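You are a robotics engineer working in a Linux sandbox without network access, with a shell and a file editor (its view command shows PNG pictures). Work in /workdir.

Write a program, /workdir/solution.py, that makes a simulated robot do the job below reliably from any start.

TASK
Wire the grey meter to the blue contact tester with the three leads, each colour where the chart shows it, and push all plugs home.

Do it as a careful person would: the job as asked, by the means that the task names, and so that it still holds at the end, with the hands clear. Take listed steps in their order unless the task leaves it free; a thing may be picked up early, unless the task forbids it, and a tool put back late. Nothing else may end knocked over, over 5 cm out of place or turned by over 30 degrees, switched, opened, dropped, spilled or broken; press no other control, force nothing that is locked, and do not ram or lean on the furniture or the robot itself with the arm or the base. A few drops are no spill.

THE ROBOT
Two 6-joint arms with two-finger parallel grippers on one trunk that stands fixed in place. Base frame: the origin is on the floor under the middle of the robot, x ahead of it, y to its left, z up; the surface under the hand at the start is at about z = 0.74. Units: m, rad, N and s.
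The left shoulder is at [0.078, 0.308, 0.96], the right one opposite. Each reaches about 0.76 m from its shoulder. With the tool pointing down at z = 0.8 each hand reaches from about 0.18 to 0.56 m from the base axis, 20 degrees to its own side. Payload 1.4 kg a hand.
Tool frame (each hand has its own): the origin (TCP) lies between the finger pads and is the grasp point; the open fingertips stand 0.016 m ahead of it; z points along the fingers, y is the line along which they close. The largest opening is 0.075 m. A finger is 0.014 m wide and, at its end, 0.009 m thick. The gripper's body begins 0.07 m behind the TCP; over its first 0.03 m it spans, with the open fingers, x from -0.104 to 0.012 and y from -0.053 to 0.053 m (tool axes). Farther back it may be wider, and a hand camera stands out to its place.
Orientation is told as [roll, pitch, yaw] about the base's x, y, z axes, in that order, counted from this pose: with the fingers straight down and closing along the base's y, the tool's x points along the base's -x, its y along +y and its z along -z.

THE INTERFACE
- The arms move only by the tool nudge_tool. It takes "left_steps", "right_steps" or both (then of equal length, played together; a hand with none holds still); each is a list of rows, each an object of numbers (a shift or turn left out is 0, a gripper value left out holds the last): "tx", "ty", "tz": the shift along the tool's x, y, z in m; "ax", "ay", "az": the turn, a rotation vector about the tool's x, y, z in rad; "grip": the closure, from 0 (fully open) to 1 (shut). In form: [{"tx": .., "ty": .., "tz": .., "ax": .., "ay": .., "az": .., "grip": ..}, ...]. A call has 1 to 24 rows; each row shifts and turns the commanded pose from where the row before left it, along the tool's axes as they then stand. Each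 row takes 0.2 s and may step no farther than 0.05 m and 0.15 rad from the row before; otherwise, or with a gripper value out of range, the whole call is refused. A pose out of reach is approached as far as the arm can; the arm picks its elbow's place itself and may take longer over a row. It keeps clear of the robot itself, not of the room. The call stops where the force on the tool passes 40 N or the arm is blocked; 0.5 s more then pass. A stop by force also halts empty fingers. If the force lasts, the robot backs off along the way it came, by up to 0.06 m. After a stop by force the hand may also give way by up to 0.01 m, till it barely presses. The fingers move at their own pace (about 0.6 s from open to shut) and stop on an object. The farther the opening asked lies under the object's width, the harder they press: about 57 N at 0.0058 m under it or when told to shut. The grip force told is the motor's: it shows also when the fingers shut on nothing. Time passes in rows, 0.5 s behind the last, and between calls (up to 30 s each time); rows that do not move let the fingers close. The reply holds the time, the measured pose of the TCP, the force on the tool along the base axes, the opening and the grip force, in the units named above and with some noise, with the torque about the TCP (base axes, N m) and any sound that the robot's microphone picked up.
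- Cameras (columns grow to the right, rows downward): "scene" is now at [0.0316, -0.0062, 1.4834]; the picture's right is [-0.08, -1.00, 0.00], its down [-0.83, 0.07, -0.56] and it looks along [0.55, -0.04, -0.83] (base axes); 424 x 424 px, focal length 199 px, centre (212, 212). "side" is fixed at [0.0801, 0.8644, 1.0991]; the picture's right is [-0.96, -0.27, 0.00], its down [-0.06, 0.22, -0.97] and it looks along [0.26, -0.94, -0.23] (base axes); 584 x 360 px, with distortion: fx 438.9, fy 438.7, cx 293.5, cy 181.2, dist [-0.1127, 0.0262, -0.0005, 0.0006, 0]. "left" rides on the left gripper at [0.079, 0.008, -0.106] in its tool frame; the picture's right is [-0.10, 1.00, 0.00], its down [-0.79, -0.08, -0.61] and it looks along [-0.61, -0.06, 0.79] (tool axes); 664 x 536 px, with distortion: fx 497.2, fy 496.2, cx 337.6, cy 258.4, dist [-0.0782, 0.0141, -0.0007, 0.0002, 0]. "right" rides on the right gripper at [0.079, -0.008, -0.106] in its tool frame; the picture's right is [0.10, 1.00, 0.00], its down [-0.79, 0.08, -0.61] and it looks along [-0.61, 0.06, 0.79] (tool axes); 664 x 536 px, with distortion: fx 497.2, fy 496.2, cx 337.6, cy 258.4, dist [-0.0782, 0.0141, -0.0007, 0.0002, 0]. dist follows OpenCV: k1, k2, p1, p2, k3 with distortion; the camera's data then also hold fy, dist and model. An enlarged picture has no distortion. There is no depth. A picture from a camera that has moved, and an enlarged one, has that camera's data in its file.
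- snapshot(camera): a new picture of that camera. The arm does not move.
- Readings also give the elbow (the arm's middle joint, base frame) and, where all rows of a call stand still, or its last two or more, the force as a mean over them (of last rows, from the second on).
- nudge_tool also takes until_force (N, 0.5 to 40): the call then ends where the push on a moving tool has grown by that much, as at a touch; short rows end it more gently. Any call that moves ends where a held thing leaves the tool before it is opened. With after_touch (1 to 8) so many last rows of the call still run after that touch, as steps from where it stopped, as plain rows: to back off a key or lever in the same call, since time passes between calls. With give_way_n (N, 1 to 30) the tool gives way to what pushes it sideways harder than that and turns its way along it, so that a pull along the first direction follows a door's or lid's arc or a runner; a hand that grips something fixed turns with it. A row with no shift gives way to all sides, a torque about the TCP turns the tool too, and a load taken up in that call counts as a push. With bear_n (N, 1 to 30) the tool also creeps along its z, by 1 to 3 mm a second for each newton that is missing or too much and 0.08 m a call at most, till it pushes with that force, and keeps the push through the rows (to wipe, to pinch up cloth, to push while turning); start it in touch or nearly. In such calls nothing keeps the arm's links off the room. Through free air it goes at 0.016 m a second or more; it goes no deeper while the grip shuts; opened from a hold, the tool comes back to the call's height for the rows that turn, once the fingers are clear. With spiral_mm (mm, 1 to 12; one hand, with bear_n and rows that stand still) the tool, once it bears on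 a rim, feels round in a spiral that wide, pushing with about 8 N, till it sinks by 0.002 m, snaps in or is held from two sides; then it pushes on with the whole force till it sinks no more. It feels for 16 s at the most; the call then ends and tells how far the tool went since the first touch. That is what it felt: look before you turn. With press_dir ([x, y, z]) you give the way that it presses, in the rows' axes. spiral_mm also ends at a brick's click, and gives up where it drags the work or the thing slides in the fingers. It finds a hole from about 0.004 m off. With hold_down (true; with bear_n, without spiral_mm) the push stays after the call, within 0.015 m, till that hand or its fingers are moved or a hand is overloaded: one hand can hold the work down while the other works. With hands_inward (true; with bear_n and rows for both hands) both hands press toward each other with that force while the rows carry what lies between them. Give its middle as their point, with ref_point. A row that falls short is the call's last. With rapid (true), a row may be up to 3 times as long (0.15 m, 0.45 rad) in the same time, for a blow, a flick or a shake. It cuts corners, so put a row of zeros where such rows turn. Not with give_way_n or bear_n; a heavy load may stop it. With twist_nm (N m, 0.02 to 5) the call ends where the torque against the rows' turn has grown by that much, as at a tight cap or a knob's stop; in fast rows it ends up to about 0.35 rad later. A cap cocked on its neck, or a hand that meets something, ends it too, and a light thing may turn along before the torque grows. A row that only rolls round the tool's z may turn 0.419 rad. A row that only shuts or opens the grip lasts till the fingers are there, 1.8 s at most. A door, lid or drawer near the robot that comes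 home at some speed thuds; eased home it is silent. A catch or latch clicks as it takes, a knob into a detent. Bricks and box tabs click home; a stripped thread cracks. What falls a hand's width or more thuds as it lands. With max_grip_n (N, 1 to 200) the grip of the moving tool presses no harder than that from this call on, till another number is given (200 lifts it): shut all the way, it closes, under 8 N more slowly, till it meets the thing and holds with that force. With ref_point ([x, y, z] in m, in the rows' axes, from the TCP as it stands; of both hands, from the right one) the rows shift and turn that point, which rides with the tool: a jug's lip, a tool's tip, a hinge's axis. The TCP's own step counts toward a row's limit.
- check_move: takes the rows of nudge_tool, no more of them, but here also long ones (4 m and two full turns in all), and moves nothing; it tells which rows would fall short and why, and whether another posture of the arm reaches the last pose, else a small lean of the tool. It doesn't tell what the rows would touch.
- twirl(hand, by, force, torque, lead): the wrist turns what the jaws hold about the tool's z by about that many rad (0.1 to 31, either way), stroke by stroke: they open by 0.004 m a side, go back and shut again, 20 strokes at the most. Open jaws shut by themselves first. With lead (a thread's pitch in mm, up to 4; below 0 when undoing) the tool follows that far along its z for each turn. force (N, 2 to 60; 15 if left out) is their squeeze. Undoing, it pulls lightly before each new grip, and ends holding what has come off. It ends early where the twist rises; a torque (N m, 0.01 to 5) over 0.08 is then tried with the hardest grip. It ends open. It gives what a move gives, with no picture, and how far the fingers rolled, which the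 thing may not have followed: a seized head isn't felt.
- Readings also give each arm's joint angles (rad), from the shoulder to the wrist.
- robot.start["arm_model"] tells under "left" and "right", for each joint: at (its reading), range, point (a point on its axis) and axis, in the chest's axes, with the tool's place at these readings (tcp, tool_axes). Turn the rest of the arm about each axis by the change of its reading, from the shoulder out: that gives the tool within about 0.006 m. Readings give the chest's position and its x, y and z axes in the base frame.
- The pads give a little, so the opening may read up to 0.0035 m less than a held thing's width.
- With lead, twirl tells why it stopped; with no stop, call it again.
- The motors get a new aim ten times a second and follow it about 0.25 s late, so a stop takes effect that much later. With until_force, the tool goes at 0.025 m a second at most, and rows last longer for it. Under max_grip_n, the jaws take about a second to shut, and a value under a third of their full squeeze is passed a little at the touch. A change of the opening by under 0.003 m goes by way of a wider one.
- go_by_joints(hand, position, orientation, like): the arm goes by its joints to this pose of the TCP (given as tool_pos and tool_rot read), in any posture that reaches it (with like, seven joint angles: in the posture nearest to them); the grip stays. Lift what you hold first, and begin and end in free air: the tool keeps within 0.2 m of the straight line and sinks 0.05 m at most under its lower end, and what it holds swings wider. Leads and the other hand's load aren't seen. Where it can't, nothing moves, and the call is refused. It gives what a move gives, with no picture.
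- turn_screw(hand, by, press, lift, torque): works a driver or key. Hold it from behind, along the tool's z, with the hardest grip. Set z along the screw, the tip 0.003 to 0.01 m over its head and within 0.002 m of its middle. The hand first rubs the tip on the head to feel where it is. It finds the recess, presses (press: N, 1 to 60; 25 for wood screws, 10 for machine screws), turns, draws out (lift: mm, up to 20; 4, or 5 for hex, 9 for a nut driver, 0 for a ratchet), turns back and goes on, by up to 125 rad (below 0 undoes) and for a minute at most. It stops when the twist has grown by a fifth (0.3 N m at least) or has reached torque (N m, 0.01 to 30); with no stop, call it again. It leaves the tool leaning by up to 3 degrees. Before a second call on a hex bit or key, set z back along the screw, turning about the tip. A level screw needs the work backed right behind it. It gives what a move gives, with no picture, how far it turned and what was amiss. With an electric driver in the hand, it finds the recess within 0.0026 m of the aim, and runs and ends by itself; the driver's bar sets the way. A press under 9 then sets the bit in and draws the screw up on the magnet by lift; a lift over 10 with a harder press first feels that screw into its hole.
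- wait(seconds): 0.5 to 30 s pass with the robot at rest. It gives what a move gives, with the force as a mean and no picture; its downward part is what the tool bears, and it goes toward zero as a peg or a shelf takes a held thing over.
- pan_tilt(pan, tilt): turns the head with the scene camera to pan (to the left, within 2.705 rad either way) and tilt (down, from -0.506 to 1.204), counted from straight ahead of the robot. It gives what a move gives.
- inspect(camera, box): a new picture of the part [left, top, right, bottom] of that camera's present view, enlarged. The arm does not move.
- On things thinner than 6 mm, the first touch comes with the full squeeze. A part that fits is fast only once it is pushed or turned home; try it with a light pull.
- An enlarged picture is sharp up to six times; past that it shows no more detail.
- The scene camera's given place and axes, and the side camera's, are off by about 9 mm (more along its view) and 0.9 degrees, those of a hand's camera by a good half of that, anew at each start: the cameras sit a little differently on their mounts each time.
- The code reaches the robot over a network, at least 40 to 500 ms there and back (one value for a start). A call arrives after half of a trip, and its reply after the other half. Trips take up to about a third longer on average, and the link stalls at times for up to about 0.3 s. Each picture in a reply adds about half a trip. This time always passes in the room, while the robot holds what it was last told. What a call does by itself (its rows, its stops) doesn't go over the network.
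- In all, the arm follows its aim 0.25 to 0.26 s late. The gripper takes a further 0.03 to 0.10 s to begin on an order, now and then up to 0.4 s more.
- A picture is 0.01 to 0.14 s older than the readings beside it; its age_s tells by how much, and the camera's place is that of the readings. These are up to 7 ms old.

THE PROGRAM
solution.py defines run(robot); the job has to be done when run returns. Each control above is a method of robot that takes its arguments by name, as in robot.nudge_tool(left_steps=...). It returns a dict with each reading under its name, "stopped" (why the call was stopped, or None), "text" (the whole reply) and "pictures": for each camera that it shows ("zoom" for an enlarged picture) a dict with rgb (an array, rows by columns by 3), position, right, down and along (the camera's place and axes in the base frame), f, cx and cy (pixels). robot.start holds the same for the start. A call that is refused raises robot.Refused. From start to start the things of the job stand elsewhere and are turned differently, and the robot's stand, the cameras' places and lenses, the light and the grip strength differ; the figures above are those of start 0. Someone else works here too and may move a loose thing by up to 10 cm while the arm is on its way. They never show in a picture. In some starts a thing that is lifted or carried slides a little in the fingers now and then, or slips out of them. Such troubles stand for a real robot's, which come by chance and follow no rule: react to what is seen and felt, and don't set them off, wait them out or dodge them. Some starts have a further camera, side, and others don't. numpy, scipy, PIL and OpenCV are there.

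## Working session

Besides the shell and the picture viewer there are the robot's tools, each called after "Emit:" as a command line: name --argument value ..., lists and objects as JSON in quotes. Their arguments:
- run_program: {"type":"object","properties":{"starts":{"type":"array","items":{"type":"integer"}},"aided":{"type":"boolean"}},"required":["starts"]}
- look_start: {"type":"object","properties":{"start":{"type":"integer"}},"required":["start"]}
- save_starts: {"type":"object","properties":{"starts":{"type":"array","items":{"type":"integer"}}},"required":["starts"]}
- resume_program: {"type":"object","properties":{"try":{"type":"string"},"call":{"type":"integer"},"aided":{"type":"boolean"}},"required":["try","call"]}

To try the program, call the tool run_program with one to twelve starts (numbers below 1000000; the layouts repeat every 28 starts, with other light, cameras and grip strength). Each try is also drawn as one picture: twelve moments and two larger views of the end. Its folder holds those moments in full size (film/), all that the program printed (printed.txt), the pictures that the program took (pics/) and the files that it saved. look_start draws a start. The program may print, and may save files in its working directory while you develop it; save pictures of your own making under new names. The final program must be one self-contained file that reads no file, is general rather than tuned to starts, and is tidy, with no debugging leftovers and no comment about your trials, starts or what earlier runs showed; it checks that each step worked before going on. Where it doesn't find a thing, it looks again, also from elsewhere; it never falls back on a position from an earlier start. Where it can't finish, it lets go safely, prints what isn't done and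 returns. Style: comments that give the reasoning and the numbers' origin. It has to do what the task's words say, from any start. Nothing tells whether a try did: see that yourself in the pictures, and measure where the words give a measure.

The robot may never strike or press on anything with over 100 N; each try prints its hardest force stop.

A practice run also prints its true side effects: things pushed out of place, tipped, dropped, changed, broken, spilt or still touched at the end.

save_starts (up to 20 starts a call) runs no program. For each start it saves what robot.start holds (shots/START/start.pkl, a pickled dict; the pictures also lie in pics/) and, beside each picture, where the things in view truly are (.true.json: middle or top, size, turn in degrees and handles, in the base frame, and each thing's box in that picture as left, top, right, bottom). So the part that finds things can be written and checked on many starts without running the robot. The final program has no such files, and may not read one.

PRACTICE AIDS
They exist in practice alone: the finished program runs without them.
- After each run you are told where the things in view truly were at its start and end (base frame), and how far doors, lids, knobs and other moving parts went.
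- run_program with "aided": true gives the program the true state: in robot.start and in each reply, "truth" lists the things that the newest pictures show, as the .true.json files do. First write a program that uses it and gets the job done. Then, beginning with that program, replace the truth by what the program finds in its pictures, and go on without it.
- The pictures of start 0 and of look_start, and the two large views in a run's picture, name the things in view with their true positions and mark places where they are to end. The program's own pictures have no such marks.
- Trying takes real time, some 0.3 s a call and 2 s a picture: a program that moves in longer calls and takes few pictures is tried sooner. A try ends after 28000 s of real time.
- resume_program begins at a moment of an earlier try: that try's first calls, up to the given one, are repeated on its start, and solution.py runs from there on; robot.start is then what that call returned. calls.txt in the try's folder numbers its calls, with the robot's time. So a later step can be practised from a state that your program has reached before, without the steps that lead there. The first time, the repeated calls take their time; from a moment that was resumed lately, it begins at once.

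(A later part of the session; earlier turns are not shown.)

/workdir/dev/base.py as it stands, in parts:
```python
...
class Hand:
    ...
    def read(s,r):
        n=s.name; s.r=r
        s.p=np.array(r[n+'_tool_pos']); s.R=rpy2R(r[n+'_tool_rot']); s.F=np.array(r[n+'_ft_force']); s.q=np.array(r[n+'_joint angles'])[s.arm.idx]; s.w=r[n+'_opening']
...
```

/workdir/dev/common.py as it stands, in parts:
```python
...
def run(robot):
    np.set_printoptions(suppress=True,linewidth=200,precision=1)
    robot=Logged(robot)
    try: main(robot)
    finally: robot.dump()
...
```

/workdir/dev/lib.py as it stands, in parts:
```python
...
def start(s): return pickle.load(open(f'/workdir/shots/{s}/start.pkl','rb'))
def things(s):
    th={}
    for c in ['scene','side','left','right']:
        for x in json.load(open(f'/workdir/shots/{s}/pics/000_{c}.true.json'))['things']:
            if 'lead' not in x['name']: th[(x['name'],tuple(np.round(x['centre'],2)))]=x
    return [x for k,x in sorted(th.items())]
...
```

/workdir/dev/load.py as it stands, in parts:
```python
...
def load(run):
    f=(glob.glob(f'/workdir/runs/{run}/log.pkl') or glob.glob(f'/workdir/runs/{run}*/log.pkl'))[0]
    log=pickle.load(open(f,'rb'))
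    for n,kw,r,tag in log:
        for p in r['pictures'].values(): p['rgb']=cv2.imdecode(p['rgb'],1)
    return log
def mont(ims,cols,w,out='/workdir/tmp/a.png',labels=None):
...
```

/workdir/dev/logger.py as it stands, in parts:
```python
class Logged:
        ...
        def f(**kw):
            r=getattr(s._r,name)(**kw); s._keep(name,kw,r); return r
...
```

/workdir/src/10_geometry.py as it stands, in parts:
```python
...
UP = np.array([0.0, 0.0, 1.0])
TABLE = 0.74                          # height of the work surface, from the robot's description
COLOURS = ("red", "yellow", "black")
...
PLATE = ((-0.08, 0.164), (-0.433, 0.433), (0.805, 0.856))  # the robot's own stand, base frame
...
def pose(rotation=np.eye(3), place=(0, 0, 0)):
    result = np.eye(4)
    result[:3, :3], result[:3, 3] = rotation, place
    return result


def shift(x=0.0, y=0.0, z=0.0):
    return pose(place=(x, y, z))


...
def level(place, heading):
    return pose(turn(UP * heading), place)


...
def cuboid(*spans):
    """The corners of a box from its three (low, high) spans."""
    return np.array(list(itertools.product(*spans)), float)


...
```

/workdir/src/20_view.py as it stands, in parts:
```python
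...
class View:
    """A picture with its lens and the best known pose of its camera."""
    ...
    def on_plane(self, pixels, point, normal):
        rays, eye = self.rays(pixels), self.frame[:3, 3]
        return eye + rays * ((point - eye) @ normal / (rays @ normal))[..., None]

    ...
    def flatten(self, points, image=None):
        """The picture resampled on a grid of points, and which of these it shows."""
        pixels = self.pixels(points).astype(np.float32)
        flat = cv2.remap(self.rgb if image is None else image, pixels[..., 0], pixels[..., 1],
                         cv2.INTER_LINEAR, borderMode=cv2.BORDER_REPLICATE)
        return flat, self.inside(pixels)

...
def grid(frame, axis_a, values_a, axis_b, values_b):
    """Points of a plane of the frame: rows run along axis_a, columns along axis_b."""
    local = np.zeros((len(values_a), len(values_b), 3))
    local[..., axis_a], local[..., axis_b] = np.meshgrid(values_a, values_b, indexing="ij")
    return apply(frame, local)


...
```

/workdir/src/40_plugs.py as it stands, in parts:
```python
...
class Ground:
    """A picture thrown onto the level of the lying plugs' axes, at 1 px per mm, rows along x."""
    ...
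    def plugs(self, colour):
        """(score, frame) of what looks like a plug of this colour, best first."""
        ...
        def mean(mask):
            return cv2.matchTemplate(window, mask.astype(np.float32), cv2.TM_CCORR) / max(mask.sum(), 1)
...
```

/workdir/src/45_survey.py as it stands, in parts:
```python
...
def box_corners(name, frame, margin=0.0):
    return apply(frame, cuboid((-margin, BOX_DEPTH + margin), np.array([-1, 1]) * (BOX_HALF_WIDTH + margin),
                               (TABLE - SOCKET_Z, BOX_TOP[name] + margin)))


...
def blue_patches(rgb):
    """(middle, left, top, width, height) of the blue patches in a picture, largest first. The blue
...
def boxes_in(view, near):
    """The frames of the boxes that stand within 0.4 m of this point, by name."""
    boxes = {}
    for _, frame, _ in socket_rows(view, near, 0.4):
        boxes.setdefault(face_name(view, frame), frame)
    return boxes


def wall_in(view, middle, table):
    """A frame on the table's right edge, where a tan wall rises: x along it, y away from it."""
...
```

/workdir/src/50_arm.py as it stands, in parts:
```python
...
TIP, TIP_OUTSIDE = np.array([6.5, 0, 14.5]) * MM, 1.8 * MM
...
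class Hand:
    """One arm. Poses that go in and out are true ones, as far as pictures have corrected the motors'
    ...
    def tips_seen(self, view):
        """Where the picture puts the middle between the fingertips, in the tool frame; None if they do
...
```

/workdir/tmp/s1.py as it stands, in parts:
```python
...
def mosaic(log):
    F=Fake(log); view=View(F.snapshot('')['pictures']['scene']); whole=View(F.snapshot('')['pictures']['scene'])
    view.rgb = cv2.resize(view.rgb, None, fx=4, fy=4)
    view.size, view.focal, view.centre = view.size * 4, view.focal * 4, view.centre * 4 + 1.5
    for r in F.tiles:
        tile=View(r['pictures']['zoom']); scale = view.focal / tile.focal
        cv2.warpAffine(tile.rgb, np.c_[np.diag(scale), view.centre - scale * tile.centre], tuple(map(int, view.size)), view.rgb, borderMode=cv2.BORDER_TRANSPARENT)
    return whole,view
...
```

```bash
cd /workdir && for f in dev/logger.py dev/common.py dev/e5.py dev/e6.py dev/e7.py dev/load.py dev/lib.py tmp/v.py tmp/s1.py; do echo "#### $f"; cat $f; done
```

```text
#### dev/logger.py
class Logged:
    """development only: keeps every reply"""
    def __init__(s,robot):
        s._r=robot; s.start=robot.start; s.Refused=robot.Refused; s.log=[]; s.tag=''; s._keep('start',{},robot.start)
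    def _keep(s,name,kw,r):
        import cv2
        q={k:v for k,v in r.items() if k!='pictures'}
        q['pictures']={c:{**p,'rgb':cv2.imencode('.png',p['rgb'])[1]} for c,p in r.get('pictures',{}).items()}
        s.log.append((name,kw,q,s.tag))
    def __getattr__(s,name):
        def f(**kw):
            r=getattr(s._r,name)(**kw); s._keep(name,kw,r); return r
        return f
    def dump(s):
        import pickle
        pickle.dump(s.log,open('log.pkl','wb'))
#### dev/common.py
import pickle
def run(robot):
    np.set_printoptions(suppress=True,linewidth=200,precision=1)
    robot=Logged(robot)
    try: main(robot)
    finally: robot.dump()
def eul(T): return np.r_[(T[:3,3]*1000).round(1),Rotation.from_matrix(T[:3,:3]).as_euler('xyz',degrees=True).round(1)]
def extra(H): return [l for l in H.reply['text'].split('\n') if not l.startswith(('left','right_tool','right_ft','right_wr','right_op','right_j','right_e','right j','chest','head','t:','right_gr','right_mean','stops so'))]
K=np.array([150,200,150,17,17,10.])
def give(H,point,force):
    q=np.array(H.reply[H.side+'_joint angles'])[Chain.JOINTS]
    tool,P,A=H.chain.forward(q)
    tau=np.cross(A,point-P)@force
    return H.chain.forward(q+tau/K)[0]@inverse(tool)
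def goto(H,aim,step=.005,**o):
    ok=H.send(H.rows([aim],step),**o)
    if ok: H.aim=aim
    return ok
def around(fr,m=.02): return apply(fr,[[x,y,z] for x in(-.04-m,m) for y in(-.007-m,.007+m) for z in(-.007,.007)])
#### dev/e5.py
def main(robot):
    L=Hand(robot,'left'); H=Hand(robot,'right')
    def show(tag):
        print(tag,H.pose[:3,3]*1000,'aim',(H.aim-H.read)[:3,3]*0+(H.aim[:3,3]-H.read[:3,3])*1000,'F',H.force,'w %.1f'%(H.opening*1000),extra(H))
    T=robot.snapshot(camera='scene')['truth']
    b=[t for t in T if 'blue' in t['name']][0]; box=level(b['centre'],(b['yaw']+90)*DEG)@shift(-.065); box[2,3]=SOCKET_Z
    H.mount=shift(*(TIP-np.array([7.6,-1.8,5.3])*MM))@H.mount
    H.grip(22*MM)
    H.move(box@pose(leaning(35*DEG),[-.11,0,.11]))
    v=H.look(apply(box,[[0,y,z] for y in(-.125,.125) for z in(-.06,.05)]))
    rows=socket_rows(v,box[:3,3],.15)
    fr=fit_rings(v,rows[0][1],rows[0][2]); face=Face(v,fr)
    fix=box@inverse(fr); true=fix@H.pose; H.sag+=H.pose[2,3]-true[2,3]; box[:2,3]+=(H.pose-true)[:2,3]; H.tilt=fix[:3,:3]@H.tilt
    p=[t for t in T if t['name']=='red plug' and t['centre'][1]<0][0]; plug=level(p['centre'],(p['yaw']+90)*DEG)@shift(.0135)
    G=pose(leaning(45*DEG),[-.034,0,0]); G[2,3]=-FLAT+.5*MM-(G[:3,:3]@TIP)[2]
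    print('G',eul(G))
    H.move(shift(z=.1)@plug@G,shift(z=.045)@plug@G)
    def see(fr):
        v=H.look(around(fr)); span=np.arange(-50,50)*MM; pts=grid(shift(*fr[:2,3],TABLE+FLAT),0,span,1,span); flat,shown=v.flatten(pts)
        m=colour_match(v.rgb,np.median(flat[shown],0),'red'); fm=v.flatten(pts,m)[0]*shown
        a,r,cc,h=plug_candidates(fm,fr[:3,3]-v.frame[:3,3],heading_of(fr)+np.arange(-30,31,10)*DEG,1)[0]
        f2,q,q2=fit_plug(v,m,level(pts[r,cc],h)@shift(BODY/2),[.3,.05,.3,.03,.03,.012],np.array([4,2.5,1.2,.7,.5,.4])*MM)
        print('plug',a,eul(f2),q,q2); return level(f2[:3,3],heading_of(f2))
    robot.tag='pick'
    plug=see(plug)
    H.settle(shift(z=.02)@plug@G,.7*MM); show('above'); H.look(around(plug))
    H.settle(shift(z=.004)@plug@G,.7*MM); show('low'); H.look(around(plug))
    for i in range(7):
        H.nudge([0,0,-.001]); show('down')
        if H.force[2]>4: break
    H.look(around(plug)); held=inverse(H.pose)@plug; print('held',eul(inverse(held)))
    H.grip(0); show('grip'); robot.tag='held'
    H.look(around(H.pose@held,.01))
    H.move(shift(z=.06)@H.pose,step=.01); show('lift'); H.look(around(H.pose@held,.01))
    sock=shift(y=SOCKET_Y[1]); G=inverse(held)
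    H.move(box@sock@shift(-.07,-.06,.02)@G,box@sock@shift(-.03)@G,step=.015); show('front'); robot.tag='front'
    L.move(box@sock@shift(-.075,.15,.05)@level([0,0,0],-72*DEG)@pose(leaning(20*DEG))); print('L',L.force)
    win=apply(box@sock,[[-.07,0,-.025],[.02,0,.025]])
    L.look(win)
    for back in(.03,.02):
        H.settle(box@sock@shift(-back)@G,.6*MM)
        v=H.look(); f2=face.track(v,box,12*MM); print('track',None if f2 is None else eul(inverse(box)@f2)); box=box if f2 is None else f2
        print('plug in socket frame',eul(inverse(box@sock)@H.pose@held))
    H.settle(box@sock@shift(-.018)@G,.6*MM); H.look(around(H.pose@held,.02)); L.look(win)
    print('plug in socket frame',eul(inverse(box@sock)@H.pose@held)); show('ready')
    pickle.dump(dict(box=box,sock=sock,held=held,face=face.__dict__,H={k:v for k,v in H.__dict__.items() if k in('tilt','sag','aim','mount')},L={k:v for k,v in L.__dict__.items() if k in('aim','mount')}),open('state.pkl','wb'))
#### dev/e6.py
def restore(robot):
    S=pickle.load(open('/workdir/runs/008_start0/state.pkl','rb'))
    st=pickle.load(open('/workdir/shots/0/start.pkl','rb'))
    now=robot.start; robot.start={**now,'arm_model':now.get('arm_model',st['arm_model']),'pictures':st['pictures']}
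    L=Hand(robot,'left'); H=Hand(robot,'right'); H.__dict__.update(S['H']); L.__dict__.update(S['L'])
    face=Face.__new__(Face); face.__dict__.update(S['face'])
    return L,H,face,S['box'],S['sock'],S['held']
def main(robot):
    L,H,face,box,sock,held=restore(robot); G=inverse(held); S=box@sock
    win=apply(box@sock,[[-.07,0,-.025],[.02,0,.025]])
    def show(tag):
        print(tag,eul(inverse(S)@H.pose@held),'F',H.force,'w %.1f'%(H.opening*1000),extra(H))
    show('start'); robot.tag='push'
    rest=H.aim[:3,3]-H.read[:3,3]
    for back in(.016,.014):
        H.settle(S@shift(-back)@G,.5*MM); show('near')
    for F in (1,2,3,4,6,8,10,12,14,16,18,20,22,25):
        for k in range(2):
            depth=(inverse(S)@H.pose@held)[0,3]
            target=H.as_read(S@shift(depth+.001)@G)
            goto(H,give(H,(target@held)[:3,3],S[:3,0]*F)@target,step=.003)
        show('F%d'%F)
        if F in(4,10,18): L.look(win)
    L.look(win); H.look(around(H.pose@held,.02))
    for F in (10,0,-3,-6):
        depth=(inverse(S)@H.pose@held)[0,3]
        target=H.as_read(S@shift(depth)@G)
        goto(H,give(H,(target@held)[:3,3],S[:3,0]*F)@target,step=.003); show('F%d'%F)
    goto(H,H.as_read(S@shift(depth)@G)); H.grip(22*MM); show('open')
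    H.move(S@shift(-.02,0,.03)@G,step=.01); L.look(win); H.look(around(S,.02))
#### dev/e7.py
def main(robot):
    hands=[Hand(robot,s) for s in('left','right')]
    for H,sg in zip(hands,(-1,1)):
        C=H.chain; sh=C.points[0]; p=H.read[:3,3]; a0=np.arctan2(*(p-sh)[1::-1]); a1=sg*np.clip(sg*a0,0,15*DEG)
        q0,_=C.solve(H.read); q1,_=C.solve(level([sh[0],sh[1],1.3],a1)@pose(leaning(75*DEG),[.31,0,0]))
        ok=H.move(*[C.forward(q0+(q1-q0)*t)[0] for t in np.linspace(0,1,8)[1:]],step=.04)
        if not ok: print(ok,H.reply['stopped'],H.force)
    robot.tag='scene'
    r=robot.snapshot(camera='scene'); v=View(r['pictures']['scene'])
    T=r['truth']; B=[t for t in T if 'meter' in t['name'] or 'tester' in t['name']]
    mid=level(np.mean([b['centre'] for b in B],0),np.mean([(b['yaw']+90)*DEG for b in B]))@shift(-.065); mid[2,3]=TABLE
    px=v.pixels(apply(mid,[[x,y,0] for x in(-.25,.18) for y in(-.45,.45)])); lo,hi=np.clip(px.min(0),0,423),np.clip(px.max(0),0,423)
    n=np.ceil((hi-lo)/125).astype(int); size=int(np.ceil(((hi-lo)/n).max()))+2
    robot.tag='tile'
    for x in np.linspace(lo[0],hi[0]-size,n[0]):
        for y in np.linspace(lo[1],hi[1]-size,n[1]):
            a,b=int(np.clip(x,0,424-size)),int(np.clip(y,0,424-size))
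            robot.inspect(camera='scene',box=[a,b,a+size,b+size])
    robot.tag='chart'
    robot.inspect(camera='scene',box=v.box_round(apply(mid,[[.2,y,z] for y in(-.33,.33) for z in(.15,.4)])))
    if abs(robot.start['head pan, tilt'][0]+.771)<.01:
        H=hands[1]; H.aim=H.read
        for place,head,lean in(([.17,-.45,.76],-45,30),([.25,-.52,.79],-45,45),([.32,-.3,.76],0,45),([.30,-.3,.76],0,30),([.28,-.3,.76],0,15),([.2,-.3,.76],0,0),([.2,-.3,.76],90,0),([.8,-.3,.76],0,45)):
            T=level(place,head*DEG)@pose(leaning(lean*DEG)); up=shift(z=.25)@T
            rows=[]
            for a,b in((H.aim,up),(up,T)):
                d=inverse(a)@b; rows.append(dict(zip(("tx","ty","tz","ax","ay","az"),map(float,np.r_[d[:3,3],turn_of(d[:3,:3])]))))
            r=robot.check_move(right_steps=rows); print(place,head,lean,r['text'][:330].replace('\n',' | '))
#### dev/load.py
import pickle,cv2,glob,numpy as np
np.set_printoptions(suppress=True,linewidth=200,precision=4)
def load(run):
    f=(glob.glob(f'/workdir/runs/{run}/log.pkl') or glob.glob(f'/workdir/runs/{run}*/log.pkl'))[0]
    log=pickle.load(open(f,'rb'))
    for n,kw,r,tag in log:
        for p in r['pictures'].values(): p['rgb']=cv2.imdecode(p['rgb'],1)
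    return log
def mont(ims,cols,w,out='/workdir/tmp/a.png',labels=None):
    o=[]
    for k,i in enumerate(ims):
        if i.ndim==2: i=np.dstack([i]*3)
        i=np.clip(i,0,255).astype(np.uint8); s=w/i.shape[1]
        i=cv2.resize(i,(w,int(round(i.shape[0]*s))),interpolation=cv2.INTER_AREA if s<1 else cv2.INTER_CUBIC)
        cv2.putText(i,str(labels[k] if labels else k),(3,14),0,0.5,(255,0,255),1); o.append(i)
    while len(o)%cols: o.append(np.zeros_like(o[0][:1]))
    rows=[]
    for i in range(0,len(o),cols):
        h=max(j.shape[0] for j in o[i:i+cols]); rows.append(np.hstack([np.pad(j,((0,h-j.shape[0]),(0,0),(0,0))) for j in o[i:i+cols]]))
    cv2.imwrite(out,np.vstack(rows)[:,:,::-1])
#### dev/lib.py
import sys,json,time,pickle,glob; sys.path.insert(0,'/workdir/dev')
from load import *
for f in sorted(glob.glob('/workdir/src/[1-9]*.py')): exec(compile(open(f).read(),f,'exec'))
def start(s): return pickle.load(open(f'/workdir/shots/{s}/start.pkl','rb'))
def things(s):
    th={}
    for c in ['scene','side','left','right']:
        for x in json.load(open(f'/workdir/shots/{s}/pics/000_{c}.true.json'))['things']:
            if 'lead' not in x['name']: th[(x['name'],tuple(np.round(x['centre'],2)))]=x
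    return [x for k,x in sorted(th.items())]
def eul(T): return np.r_[(T[:3,3]*1000).round(1),Rotation.from_matrix(T[:3,:3]).as_euler('xyz',degrees=True).round(1)]
def line3(im,v,a,b,col=(0,255,0),k=1):
    p=(v.pixels(np.linspace(a,b,12))+.5)*k-.5
    cv2.polylines(im,[np.round(p*8).astype(np.int32)],False,col,1,cv2.LINE_AA,3)
#### tmp/v.py
import sys; sys.path.insert(0,'dev')
from load import *
log=load(sys.argv[1]); tags=sys.argv[2].split(','); cols=int(sys.argv[3]); w=int(sys.argv[4])
ims=[];lab=[]
for i,(n,kw,r,tag) in enumerate(log):
    if (tag in tags or 'all' in tags or str(i) in tags) and r['pictures'] and i>0:
        for c,p in r['pictures'].items(): ims.append(p['rgb']); lab.append(f'{i} {kw.get("camera")} {tag}')
print(lab)
mont(ims,cols,w,labels=lab)
#### tmp/s1.py
exec(open('dev/lib.py').read())
class Fake:
    def __init__(s,log): s.log=log; s.tiles=[r for n,kw,r,t in log if t in('chart','tile')]; s.tiles=s.tiles[-1:]+s.tiles[:-1]
    def snapshot(s,camera): return [r for n,kw,r,t in s.log if n=='snapshot'][0]
def mosaic(log):
    F=Fake(log); view=View(F.snapshot('')['pictures']['scene']); whole=View(F.snapshot('')['pictures']['scene'])
    view.rgb = cv2.resize(view.rgb, None, fx=4, fy=4)
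    view.size, view.focal, view.centre = view.size * 4, view.focal * 4, view.centre * 4 + 1.5
    for r in F.tiles:
        tile=View(r['pictures']['zoom']); scale = view.focal / tile.focal
        cv2.warpAffine(tile.rgb, np.c_[np.diag(scale), view.centre - scale * tile.centre], tuple(map(int, view.size)), view.rgb, borderMode=cv2.BORDER_TRANSPARENT)
    return whole,view
np.set_printoptions(precision=0)
for s in [0,1,8,16,20,24,3,5,6,22,25,26]:
    whole,v=mosaic(load(f'010_start{s}')); t0=time.time()
    near=min((whole.on_plane(p[0],UP*(TABLE+.06),UP) for p in blue_patches(whole.rgb)),key=np.linalg.norm)
    B=boxes_in(v,near); T=things(s); out=f'{s}: '
    for n,f in B.items():
        t=[x for x in T if n in x['name']]
        if t:
            g=level(t[0]['centre'],(t[0]['yaw']+90)*DEG)@shift(-.065); out+=f'{n} {eul(inverse(g)@f)[[0,1,5]]} '
        else: out+=f'{n} {eul(f)[[0,1,5]]} '
    if len(B)<2: print(out,'MISSING'); continue
    mid=level(np.mean([f[:3,3] for f in B.values()],0),np.arctan2(*sum(f[:2,0] for f in B.values())[::-1])); mid[2,3]=TABLE
    table=np.median(v.flatten(grid(mid,0,np.arange(-.14,-.03,.005),1,np.arange(-.2,.2,.005)))[0].reshape(-1,3),0)
    W=wall_in(v,mid,table); out+=f'wall {None if W is None else eul(W)[[0,1,5]]}'
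    fr=level(mid[:3,3],heading_of(W if W is not None else mid))@shift(.2)
    c=chart_in(v,fr); out+=f' chart {c and list(c.values())}'
    G=Ground(v,(mid@shift(-.04))[:3,3],.48,table,[box_corners(n,f,.004) for n,f in B.items()]+[cuboid(*PLATE)])
    for col in COLOURS:
        out+=f'\n    {col}: '
        for sc,f in G.plugs(col):
            tt=[level(x['centre'],(x['yaw']+90)*DEG)@shift(.0135) for x in T if x['name']==col+' plug']; g=min(tt,key=lambda g:distance(g,f))
            out+=f'{sc:.2f}{eul(inverse(g)@f)[[0,1,5]]}  ' if distance(g,f)<.05 else f'{sc:.2f}?{eul(f)[[0,1,5]]}  '
    print(out.replace('\n    ',' | ').replace(' '*3,' '),round(time.time()-t0,1))
```

View /workdir/start0/pics/000_scene.png

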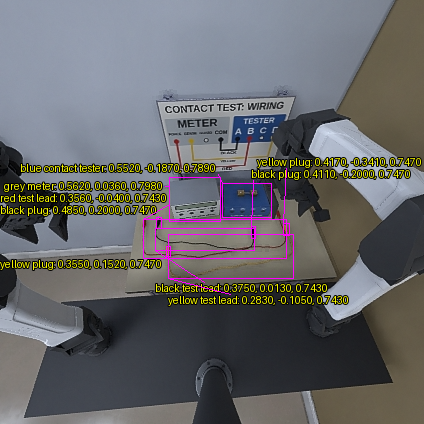

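View /workdir/start0/pics/000_side.png

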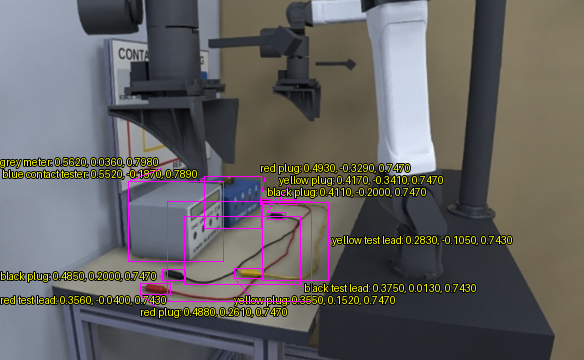

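```bash
cd /workdir && cat > tmp/t2.py <<'E'
exec(open('dev/lib.py').read())
np.set_printoptions(precision=0)
for s in range(28):
    T=things(s); st=start(s)
    out=f'{s} pan {st["head pan, tilt"][0]:.2f} '
    for x in T:
        n=x['name']
        if 'plug' in n: out+=f'{n[0]}({x["centre"][0]*1000:.0f},{x["centre"][1]*1000:.0f},{(x["yaw"]+90+180)%360-180:.0f}) '
        elif 'meter' in n or 'tester' in n: out+=f'{"M" if "meter" in n else "T"}({x["centre"][0]*1000:.0f},{x["centre"][1]*1000:.0f},{(x["yaw"]+90+180)%360-180:.0f}) '
        else: out+=f'[{n}] '
    print(out)
print(st['arm_model']['right'])
print(st['text'][:3000])
E
python3 tmp/t2.py; ls runs/009_start0 runs/008_start0; cat runs/009_start0/printed.txt | cut -c1-250
```

```text
0 pan -0.08 b(411,-200,-9) b(485,200,-11) T(552,-187,-3) M(562,36,5) r(493,-329,0) r(488,261,2) y(355,152,4) y(417,-341,7) 
1 pan -0.73 b(239,-536,-41) b(508,-228,-40) T(413,-547,-49) M(574,-380,-41) r(258,-631,-35) r(590,-144,-32) y(286,-477,-50) y(684,-173,-51) 
2 pan 0.05 b(479,-201,-9) b(546,204,-9) T(606,-151,-6) M(585,74,1) r(463,-328,-9) r(553,256,-9) y(379,236,4) y(411,-263,4) 
3 pan -0.22 b(313,186,12) b(357,-223,12) T(534,-211,-12) M(553,33,18) r(440,232,1) r(449,-358,1) y(333,-338,-9) y(393,161,-3) 
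4 pan -0.27 b(415,-336,-3) b(444,74,-4) T(600,-255,0) M(599,-27,0) r(470,121,11) r(498,-466,3) y(400,-280,-8) y(490,212,-7) 
5 pan -0.04 b(451,-249,-8) b(480,159,-4) T(589,-160,-15) r(491,201,7) y(420,-191,-8) y(533,289,-11) 
6 pan -0.17 b(452,172,1) b(459,-238,1) T(588,-171,-12) M(600,75,0) r(567,267,2) y(384,205,5) y(429,-293,5) 
7 pan -0.22 b(383,-308,-5) b(396,101,-4) T(536,-206,5) M(543,28,3) r(516,211,2) r(536,-379,2) y(356,149,8) y(426,-345,6) 
8 pan 0.50 b(326,369,59) b(679,160,59) T(594,298,43) M(426,465,53) r(210,538,43) r(615,109,44) y(301,411,53) y(699,109,53) 
9 pan -0.12 b(400,17,13) b(494,-382,13) T(547,-215,-9) M(527,19,3) r(394,-413,-13) r(460,173,-6) y(363,251,10) y(390,-234,14) 
10 pan -0.19 b(391,-328,-9) b(454,77,-9) T(587,-252,-1) M(584,-34,1) r(418,215,1) r(426,-375,1) y(570,-379,-3) y(592,121,-3) 
11 pan -0.15 b(438,-232,-4) b(464,177,-4) T(582,-164,2) M(603,71,6) r(445,253,1) r(459,-337,1) y(371,192,11) y(459,-300,6) 
12 pan -0.25 b(389,-295,-1) b(415,114,-2) T(597,-189,-1) M(593,40,11) r(465,-405,-6) r(500,184,-1) y(429,-345,-1) y(432,152,0) 
13 pan -0.02 b(334,165,4) b(379,-243,2) T(551,-155,8) M(557,80,7) r(437,234,11) r(550,-345,11) y(365,-198,-12) y(450,293,-10) 
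14 pan 0.00 b(399,-248,-3) b(418,162,-3) T(595,-152,-1) M(573,82,3) r(446,-333,-1) r(452,254,-2) y(449,-186,-4) y(481,313,-3) 
15 pan -0.12 b(387,-304,-4) b(419,105,-3) T(533,-211,-8) M(551,23,-2) r(489,230,2) r(509,-360,2) y(307,255,10) y(390,-239,9) 
16 pan -0.59 b(287,-459,-60) b(640,-251,-60) T(398,-530,-45) r(169,-549,-52) r(634,-186,-49) y(191,-523,-49) y(559,-183,-49) 
17 pan -0.16 b(446,44,8) b(500,-362,8) T(546,-215,-5) M(565,31,5) r(407,-406,-5) r(458,182,-5) y(397,-354,-5) y(441,144,-5) 
18 pan -0.36 b(391,-273,-16) b(520,113,-17) T(562,-313,5) M(542,-82,-1) r(450,49,9) r(550,-532,8) y(432,-435,-16) y(543,52,-13) 
19 pan -0.13 b(372,-305,-1) b(389,104,0) T(558,-221,-15) M(539,14,2) r(391,211,9) r(481,-372,9) y(389,57,14) y(510,-428,14) 
20 pan -0.77 b(184,-464,-45) b(474,-175,-45) T(368,-521,-49) M(569,-381,-37) r(722,-230,-52) y(252,-444,-31) y(549,-48,-28) 
21 pan -0.09 b(370,-238,-3) b(389,172,-3) T(536,-152,-2) M(532,91,7) r(373,-333,-5) r(425,255,-5) y(376,-296,-2) y(397,204,-2) 
22 pan -0.18 b(353,112,5) b(376,-300,3) T(545,-221,-11) M(539,29,7) r(534,209,0) y(369,-342,-3) y(391,158,1) 
23 pan -0.01 b(389,-255,-13) b(447,149,-13) T(572,-153,-1) M(618,67,0) r(346,275,13) r(477,-299,12) y(397,319,5) y(439,-176,5) 
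24 pan -0.68 b(271,-455,-57) b(616,-233,-57) T(381,-531,-46) M(526,-357,-40) r(213,-625,-37) r(566,-153,-37) y(179,-523,-42) y(504,-140,-40) 
25 pan -0.15 b(505,-231,7) b(509,142,-12) T(600,-155,0) r(403,-323,-11) r(514,257,-11) y(498,198,0) y(523,-297,5) 
26 pan -0.14 b(387,150,15) b(462,-252,11) T(598,-147,4) r(504,-358,-12) r(571,227,-7) y(483,187,14) 
27 pan -0.10 b(272,285,16) b(396,-105,15) T(551,-152,2) M(562,69,0) r(502,218,6) r(560,-370,6) y(363,217,8) y(391,-282,7) 
{'at': [0.49742, 0.20769, 0.0, 1.44723, 1.48597, 1.57411, 0.49498], 'range': [[-2.58309, 3.01942], [-1.53589, 2.05949], [0.0, 0.0], [0.03491, 3.05433], [-1.53589, 1.53589], [0.03491, 3.10669], [-2.05949, 2.05949]], 'point': [[0.06, -0.3, -0.0409], [0.0776, -0.2904, 0.0], [0.0776, -0.2904, 0.0], [0.1254, -0.2645, 0.2583], [0.3444, -0.1456, 0.2975], [0.3792, -0.1267, 0.2235], [0.3445, -0.1457, 0.1882]], 'axis': [[0.0, 0.0, 1.0], [-0.4771, 0.8788, 0.0], [0.0, 0.0, 0.0], [-0.4771, 0.8788, 0.0], [-0.4771, 0.8788, 0.0], [-0.8788, -0.4771, -0.0006], [0.0021, -0.0026, -1.0]], 'slides': [False, False, False, False, False, False, False], 'tcp': [0.3008, -0.1461, 0.0571], 'tool_axes': [[-1.0, -0.0023, -0.0021], [-0.0023, 1.0, -0.0026], [0.0021, -0.0026, -1.0]]}
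t: 0.0
left_tool_pos: [0.2767, 0.4396, 1.0166]
left_tool_rot: [0.011, 0.0, 0.0]
left_ft_force: [0.2, 1.8, 0.0]
left_wrist_torque: [0.03, -0.02, 0.0]
left_opening: 0.0749
left_gripper_force: 0.2
left_joint angles: [-0.487, 0.093, 0.0, 1.583, 1.461, 1.58, -0.487]
left_elbow: [0.0997, 0.3242, 1.2254]
right_tool_pos: [0.3008, -0.1461, 1.0172]
right_tool_rot: [-0.002, -0.001, 0.002]
right_ft_force: [-0.5, -0.4, -0.2]
right_wrist_torque: [0.03, -0.01, 0.0]
right_opening: 0.0748
right_gripper_force: 0.2
right_joint angles: [0.497, 0.208, 0.0, 1.447, 1.485, 1.574, 0.496]
right_elbow: [0.1246, -0.2641, 1.219]
chest position: [0.0003, 0.0, 0.9599]
chest axes: [[1.0, -0.0004, 0.0], [0.0004, 1.0, 0.0], [0.0, 0.0, 1.0]]
head pan, tilt: [-0.101, 1.087]
runs/008_start0:
calls.txt
film
film.png
log.pkl
pics
printed.txt
solution.py
state.pkl

runs/009_start0:
calls.txt
film
film.png
log.pkl
pics
printed.txt
solution.py
start [-18.2   0.4  -0.6  -0.1   0.1  -0. ] F [-0.7  0.2  0. ] w 12.0 ['4.35 times; it has an f, cx and cy of its own']
near [-16.   -0.   -0.1  -0.1  -0.1  -0.1] F [-1.6  0.   2.2] w 12.0 []
near [-14.9  -0.7  -1.   -0.9   0.9  -0.1] F [-10.1  -1.5   8.7] w 12.0 []
F1 [-15.   -1.   -0.3  -0.5   0.5  -0.1] F [-2.1  1.6  2.4] w 12.0 []
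F2 [-14.8  -0.7  -0.4  -0.1   0.4  -0.1] F [-6.7 -0.6  3.6] w 12.0 []
F3 [-14.5  -0.6   0.   -0.4   0.6  -0.2] F [-7.3 -1.4  2. ] w 12.0 []
F4 [-11.2  -0.7   1.5  -0.    0.4  -0.2] F [-5.  -0.3  0.7] w 12.0 []
F6 [-6.8 -0.6  1.6  0.1  0.2 -0.5] F [-7.5 -1.1  0.9] w 12.0 []
F8 [-3.7 -0.7  2.4 -0.1  0.7 -0.4] F [-9.9 -0.9  0.9] w 12.0 []
F10 [ 0.3 -1.6  2.2 -0.3  1.1 -0.4] F [-19.5  -0.1   6.8] w 12.0 []
F12 [ 0.8 -1.2  2.6 -0.7  1.4 -0.1] F [-20.   -1.1   7. ] w 12.0 []
F14 [ 1.5 -2.1  1.9 -0.7  1.6 -0.1] F [-25.2   0.6  11.4] w 12.0 []
F16 [ 2.2 -2.4  2.5 -0.4  2.1  0.1] F [-28.    0.2   9.5] w 12.0 []
F18 [ 2.7 -2.6  2.3 -0.5  2.3  0.1] F [-28.8   1.2  10.8] w 12.0 []
F20 [ 3.6 -2.4  1.9 -0.7  2.5  0. ] F [-30.4   0.4  12.8] w 12.0 []
F22 [ 3.9 -2.4  1.6 -0.7  2.8  0. ] F [-30.9   2.1  12.6] w 12.0 []
F25 [26.5  4.4 16.8  2.8 -4.2 -0.6] F [-14.5   1.2  -7.2] w 12.1 []
F10 [28.2  5.8  6.3  2.4  0.  -0.1] F [-19.8   3.2   6.3] w 12.0 []
F0 [26.3  5.9  1.4  1.4  0.1  0.3] F [-12.6   1.5  10.3] w 12.0 []
F-3 [25.4  6.2  0.9  1.6 -0.3  0.5] F [-7.3  1.9  9.4] w 12.0 []
F-6 [24.7  6.5  0.6  2.  -0.8  0.3] F [-2.8  2.2  8.7] w 12.0 []
open [29.6  3.4  2.6  1.1 -1.4 -0.3] F [-3.3  1.1  2.3] w 22.2 []
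```

```bash
cd /workdir && cat > tmp/t3.py <<'E'
exec(open('tmp/s1.py').read().split('np.set_printoptions')[0])
ims=[]
for s in [1,3,5,8,16,20]:
    whole,v=mosaic(load(f'011_start{s}'))
    near=min((whole.on_plane(p[0],UP*(TABLE+.06),UP) for p in blue_patches(whole.rgb)),key=np.linalg.norm)
    B=boxes_in(v,near)
    mid=level(np.mean([f[:3,3] for f in B.values()],0),np.arctan2(*sum(f[:2,0] for f in B.values())[::-1])); mid[2,3]=TABLE
    ims.append(v.flatten(grid(mid,0,np.arange(.2,-.33,-.001),1,np.arange(.5,-.5,-.001)))[0])
mont(ims,2,900,labels=[1,3,5,8,16,20])
E
python3 tmp/t3.py
```

```text
(no output)
```

View /workdir/tmp/a.png

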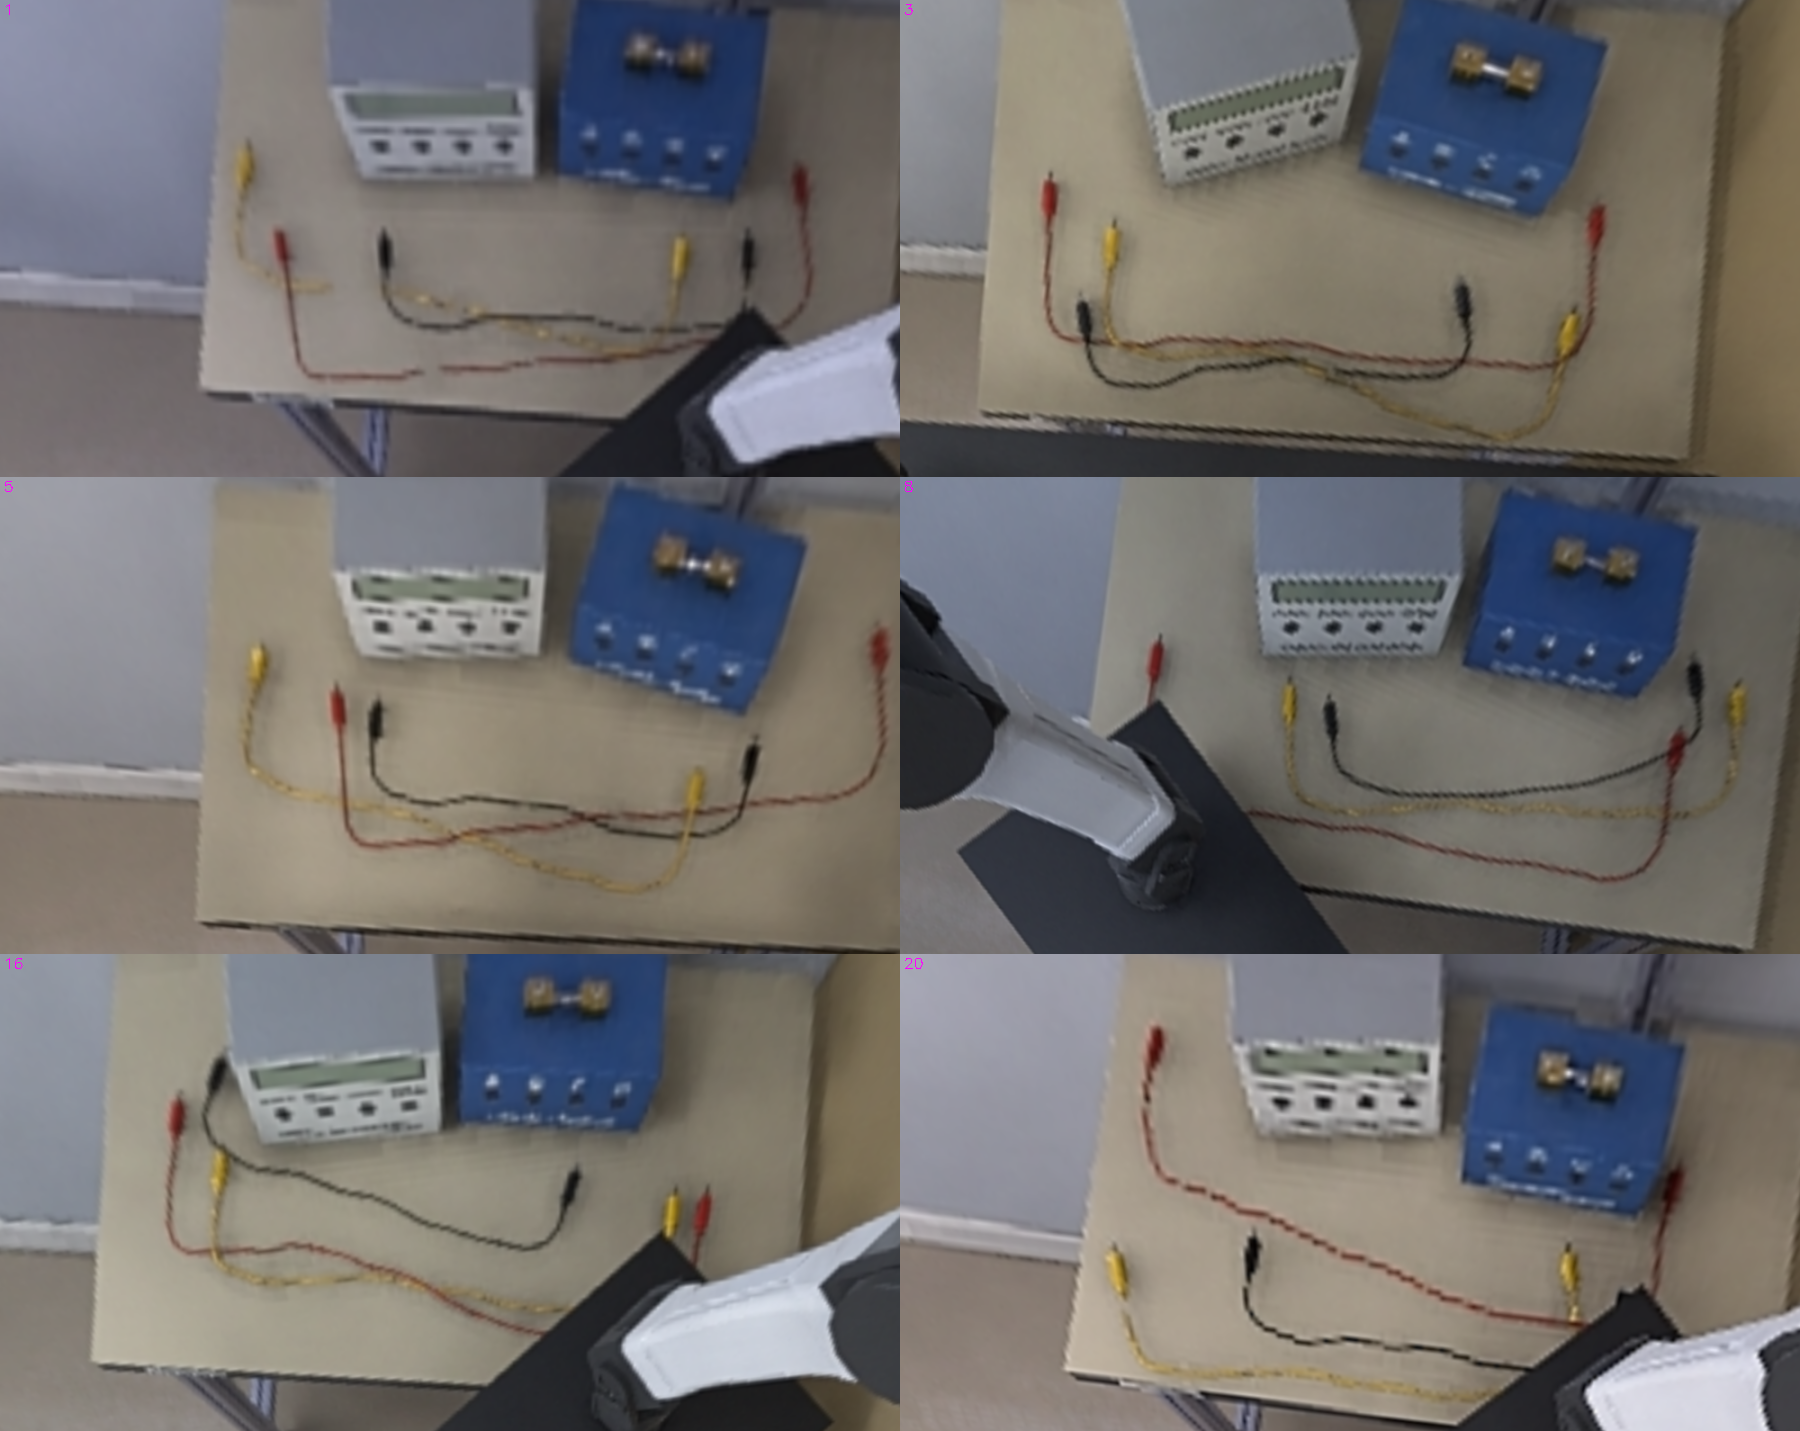

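```bash
cd /workdir && python3 tmp/v.py 008_start0 pick,held,front 4 450 && cat runs/008_start0/printed.txt | cut -c1-160 | head -40
```

```text
['6 right pick', '9 right pick', '17 right pick', '23 right pick', '25 right held', '27 right held', '30 left front', '34 right front', '38 right front', '43 right front', '44 left front']
G [-34.    0.    8.6 180.   45.  180. ]
plug 0.9403263330459595 [ 508.9 -328.6  750.5   -0.2    0.1    1. ] 0.9588838024254697 0.5856145435401133
above [ 475.2 -328.7  778.8] aim [ 0.8 -0.6  0.8] F [-1.7  0.2  0.8] w 21.7 []
low [ 473.9 -329.1  763.2] aim [ 1.6 -0.1 -0. ] F [ 0.6  0.  -0.8] w 21.7 []
down [ 474.2 -329.4  763.1] aim [ 1.3  0.2 -0.9] F [-0.7  0.7  1.8] w 21.7 []
down [ 474.7 -329.2  761.2] aim [ 0.8  0.  -0. ] F [-1.1  0.5  0.8] w 21.7 []
down [ 474.7 -329.3  761.3] aim [ 0.8  0.1 -1.1] F [-0.7 -0.6  0.4] w 21.7 []
down [ 475.3 -328.9  760.2] aim [ 0.2 -0.3 -1. ] F [-0.9 -0.4  2.4] w 21.7 []
down [ 475.1 -329.3  759.5] aim [ 0.4  0.1 -1.3] F [-5.9 -0.7 10.2] w 21.7 []
held [-33.8  -0.1   9.1 180.   44.8 179.7]
grip [ 475.5 -329.1  759.9] aim [-0.  -0.1 -1.7] F [-2.2  0.5  4.5] w 12.2 []
lift [ 474.  -328.5  818.4] aim [ 1.5 -0.6  1.5] F [-0.3  0.  -2.2] w 12.2 []
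front [ 429.4 -153.8  795. ] aim [-0.8 -0.8 -1. ] F [-1.  -1.3  0.5] w 12.2 []
L [-1.4  2.2  1.9]
track [ 0.8  0.9  3.8  0.4 -0.1  0.4]
plug in socket frame [-31.2  -0.5  -4.1  -0.3   0.2  -0.5]
track [ 0.3 -1.8 -0.  -0.1 -0.2 -0.3]
plug in socket frame [-20.7   1.4   0.1   0.2   0.5   0.1]
plug in socket frame [-17.9   0.6  -0.3   0.1   0.2   0.1]
ready [ 441.7 -155.8  797.5] aim [ 0.4  0.  -0.6] F [ 0.8 -0.2 -1.5] w 12.2 []
```

View /workdir/tmp/a.png

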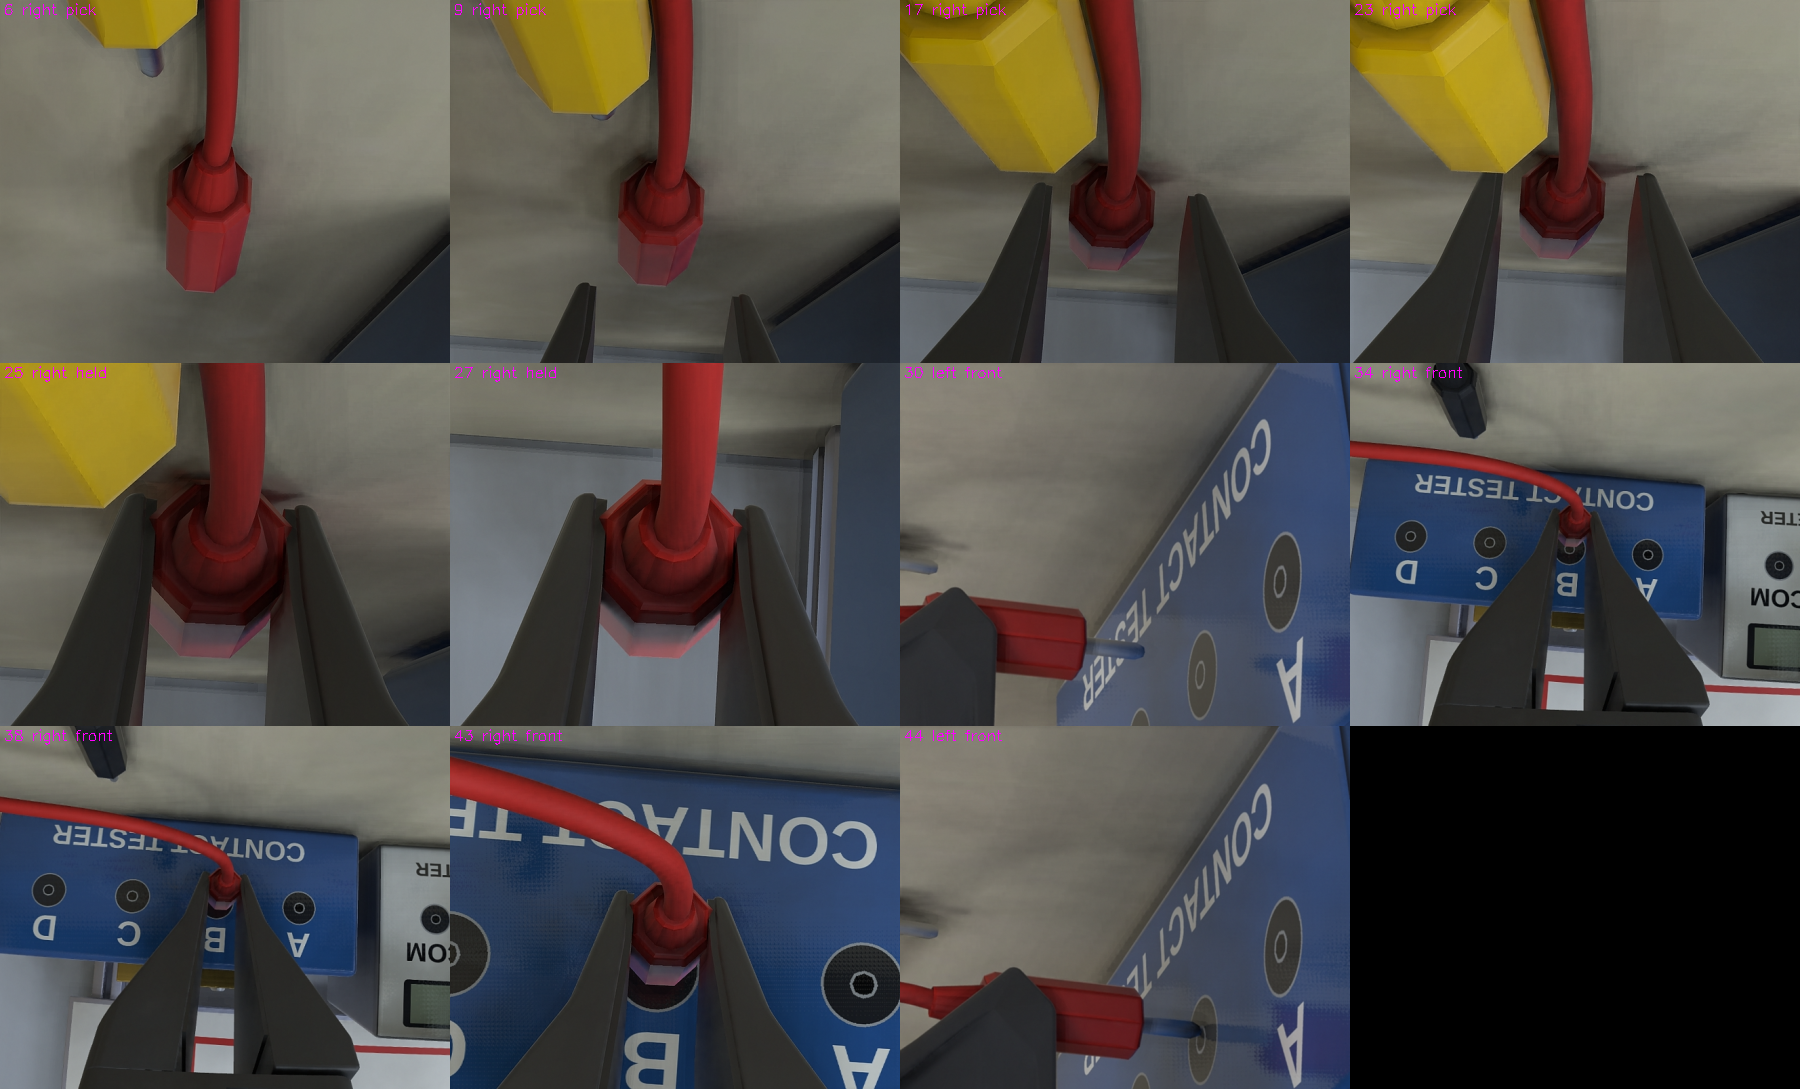

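```bash
cd /workdir && cat > tmp/p1.py <<'E'
exec(open('tmp/s1.py').read().split('np.set_printoptions')[0])
import cProfile,pstats
whole,v=mosaic(load('010_start25'))
def f():
    near=min((whole.on_plane(p[0],UP*(TABLE+.06),UP) for p in blue_patches(whole.rgb)),key=np.linalg.norm)
    B=boxes_in(v,near)
    mid=level(np.mean([f[:3,3] for f in B.values()],0),np.arctan2(*sum(f[:2,0] for f in B.values())[::-1])); mid[2,3]=TABLE
    table=np.median(v.flatten(grid(mid,0,np.arange(-.14,-.03,.005),1,np.arange(-.2,.2,.005)))[0].reshape(-1,3),0)
    W=wall_in(v,mid,table)
    G=Ground(v,(mid@shift(-.04))[:3,3],.48,table,[box_corners(n,f,.004) for n,f in B.items()]+[cuboid(*PLATE)])
    for c in COLOURS: G.plugs(c)
cProfile.run('f()','tmp/prof'); pstats.Stats('tmp/prof').sort_stats('tottime').print_stats(10)
print(cv2.__version__,cv2.getNumThreads())
ok=0;res=[]
class R: pass
for s in range(28):
    r=R(); r.start=start(s)
    for side in('left','right'):
        H=Hand(r,side); t=H.tips_seen(View(r.start['pictures'][side],H.pose@H.mount)); res.append(None if t is None else ((t-TIP)*1000).round(1))
print(sum(x is None for x in res),len(res)); print(np.std([x for x in res if x is not None],0),np.mean([x for x in res if x is not None],0))
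E
python3 tmp/p1.py 2>&1 | tail -24
```

```text
  - np.log(cv2.dilate(cv2.blur(light, (3, 3)), wedge.astype(np.uint8)) + 5)
Mon Dec 21 09:27:52 2026    tmp/prof

         178795 function calls (178781 primitive calls) in 31.507 seconds

   Ordered by: internal time
   List reduced from 235 to 10 due to restriction <10>

   ncalls  tottime  percall  cumtime  percall filename:lineno(function)
     3456   26.099    0.008   26.099    0.008 {matchTemplate}
       15    1.932    0.129    1.932    0.129 {filter2D}
      108    0.579    0.005    0.680    0.006 /workdir/src/20_view.py:16(pixels)
     6265    0.462    0.000    0.465    0.000 /workdir/src/10_geometry.py:60(apply)
     3787    0.358    0.000    0.358    0.000 {method 'reduce' of 'numpy.ufunc' objects}
    12099    0.233    0.000    0.233    0.000 /workdir/src/40_plugs.py:47(cells)
     1728    0.210    0.000    0.210    0.000 {distanceTransform}
     3584    0.194    0.000    0.194    0.000 {Rodrigues}
     3456    0.159    0.000   26.571    0.008 /workdir/src/40_plugs.py:77(mean)
      864    0.144    0.000   27.916    0.032 /workdir/src/40_plugs.py:68(likeness)


4.12.0 2
12 56
[4.8544 3.5298 5.5143] [-0.2864  0.0432 -1.1091]
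```

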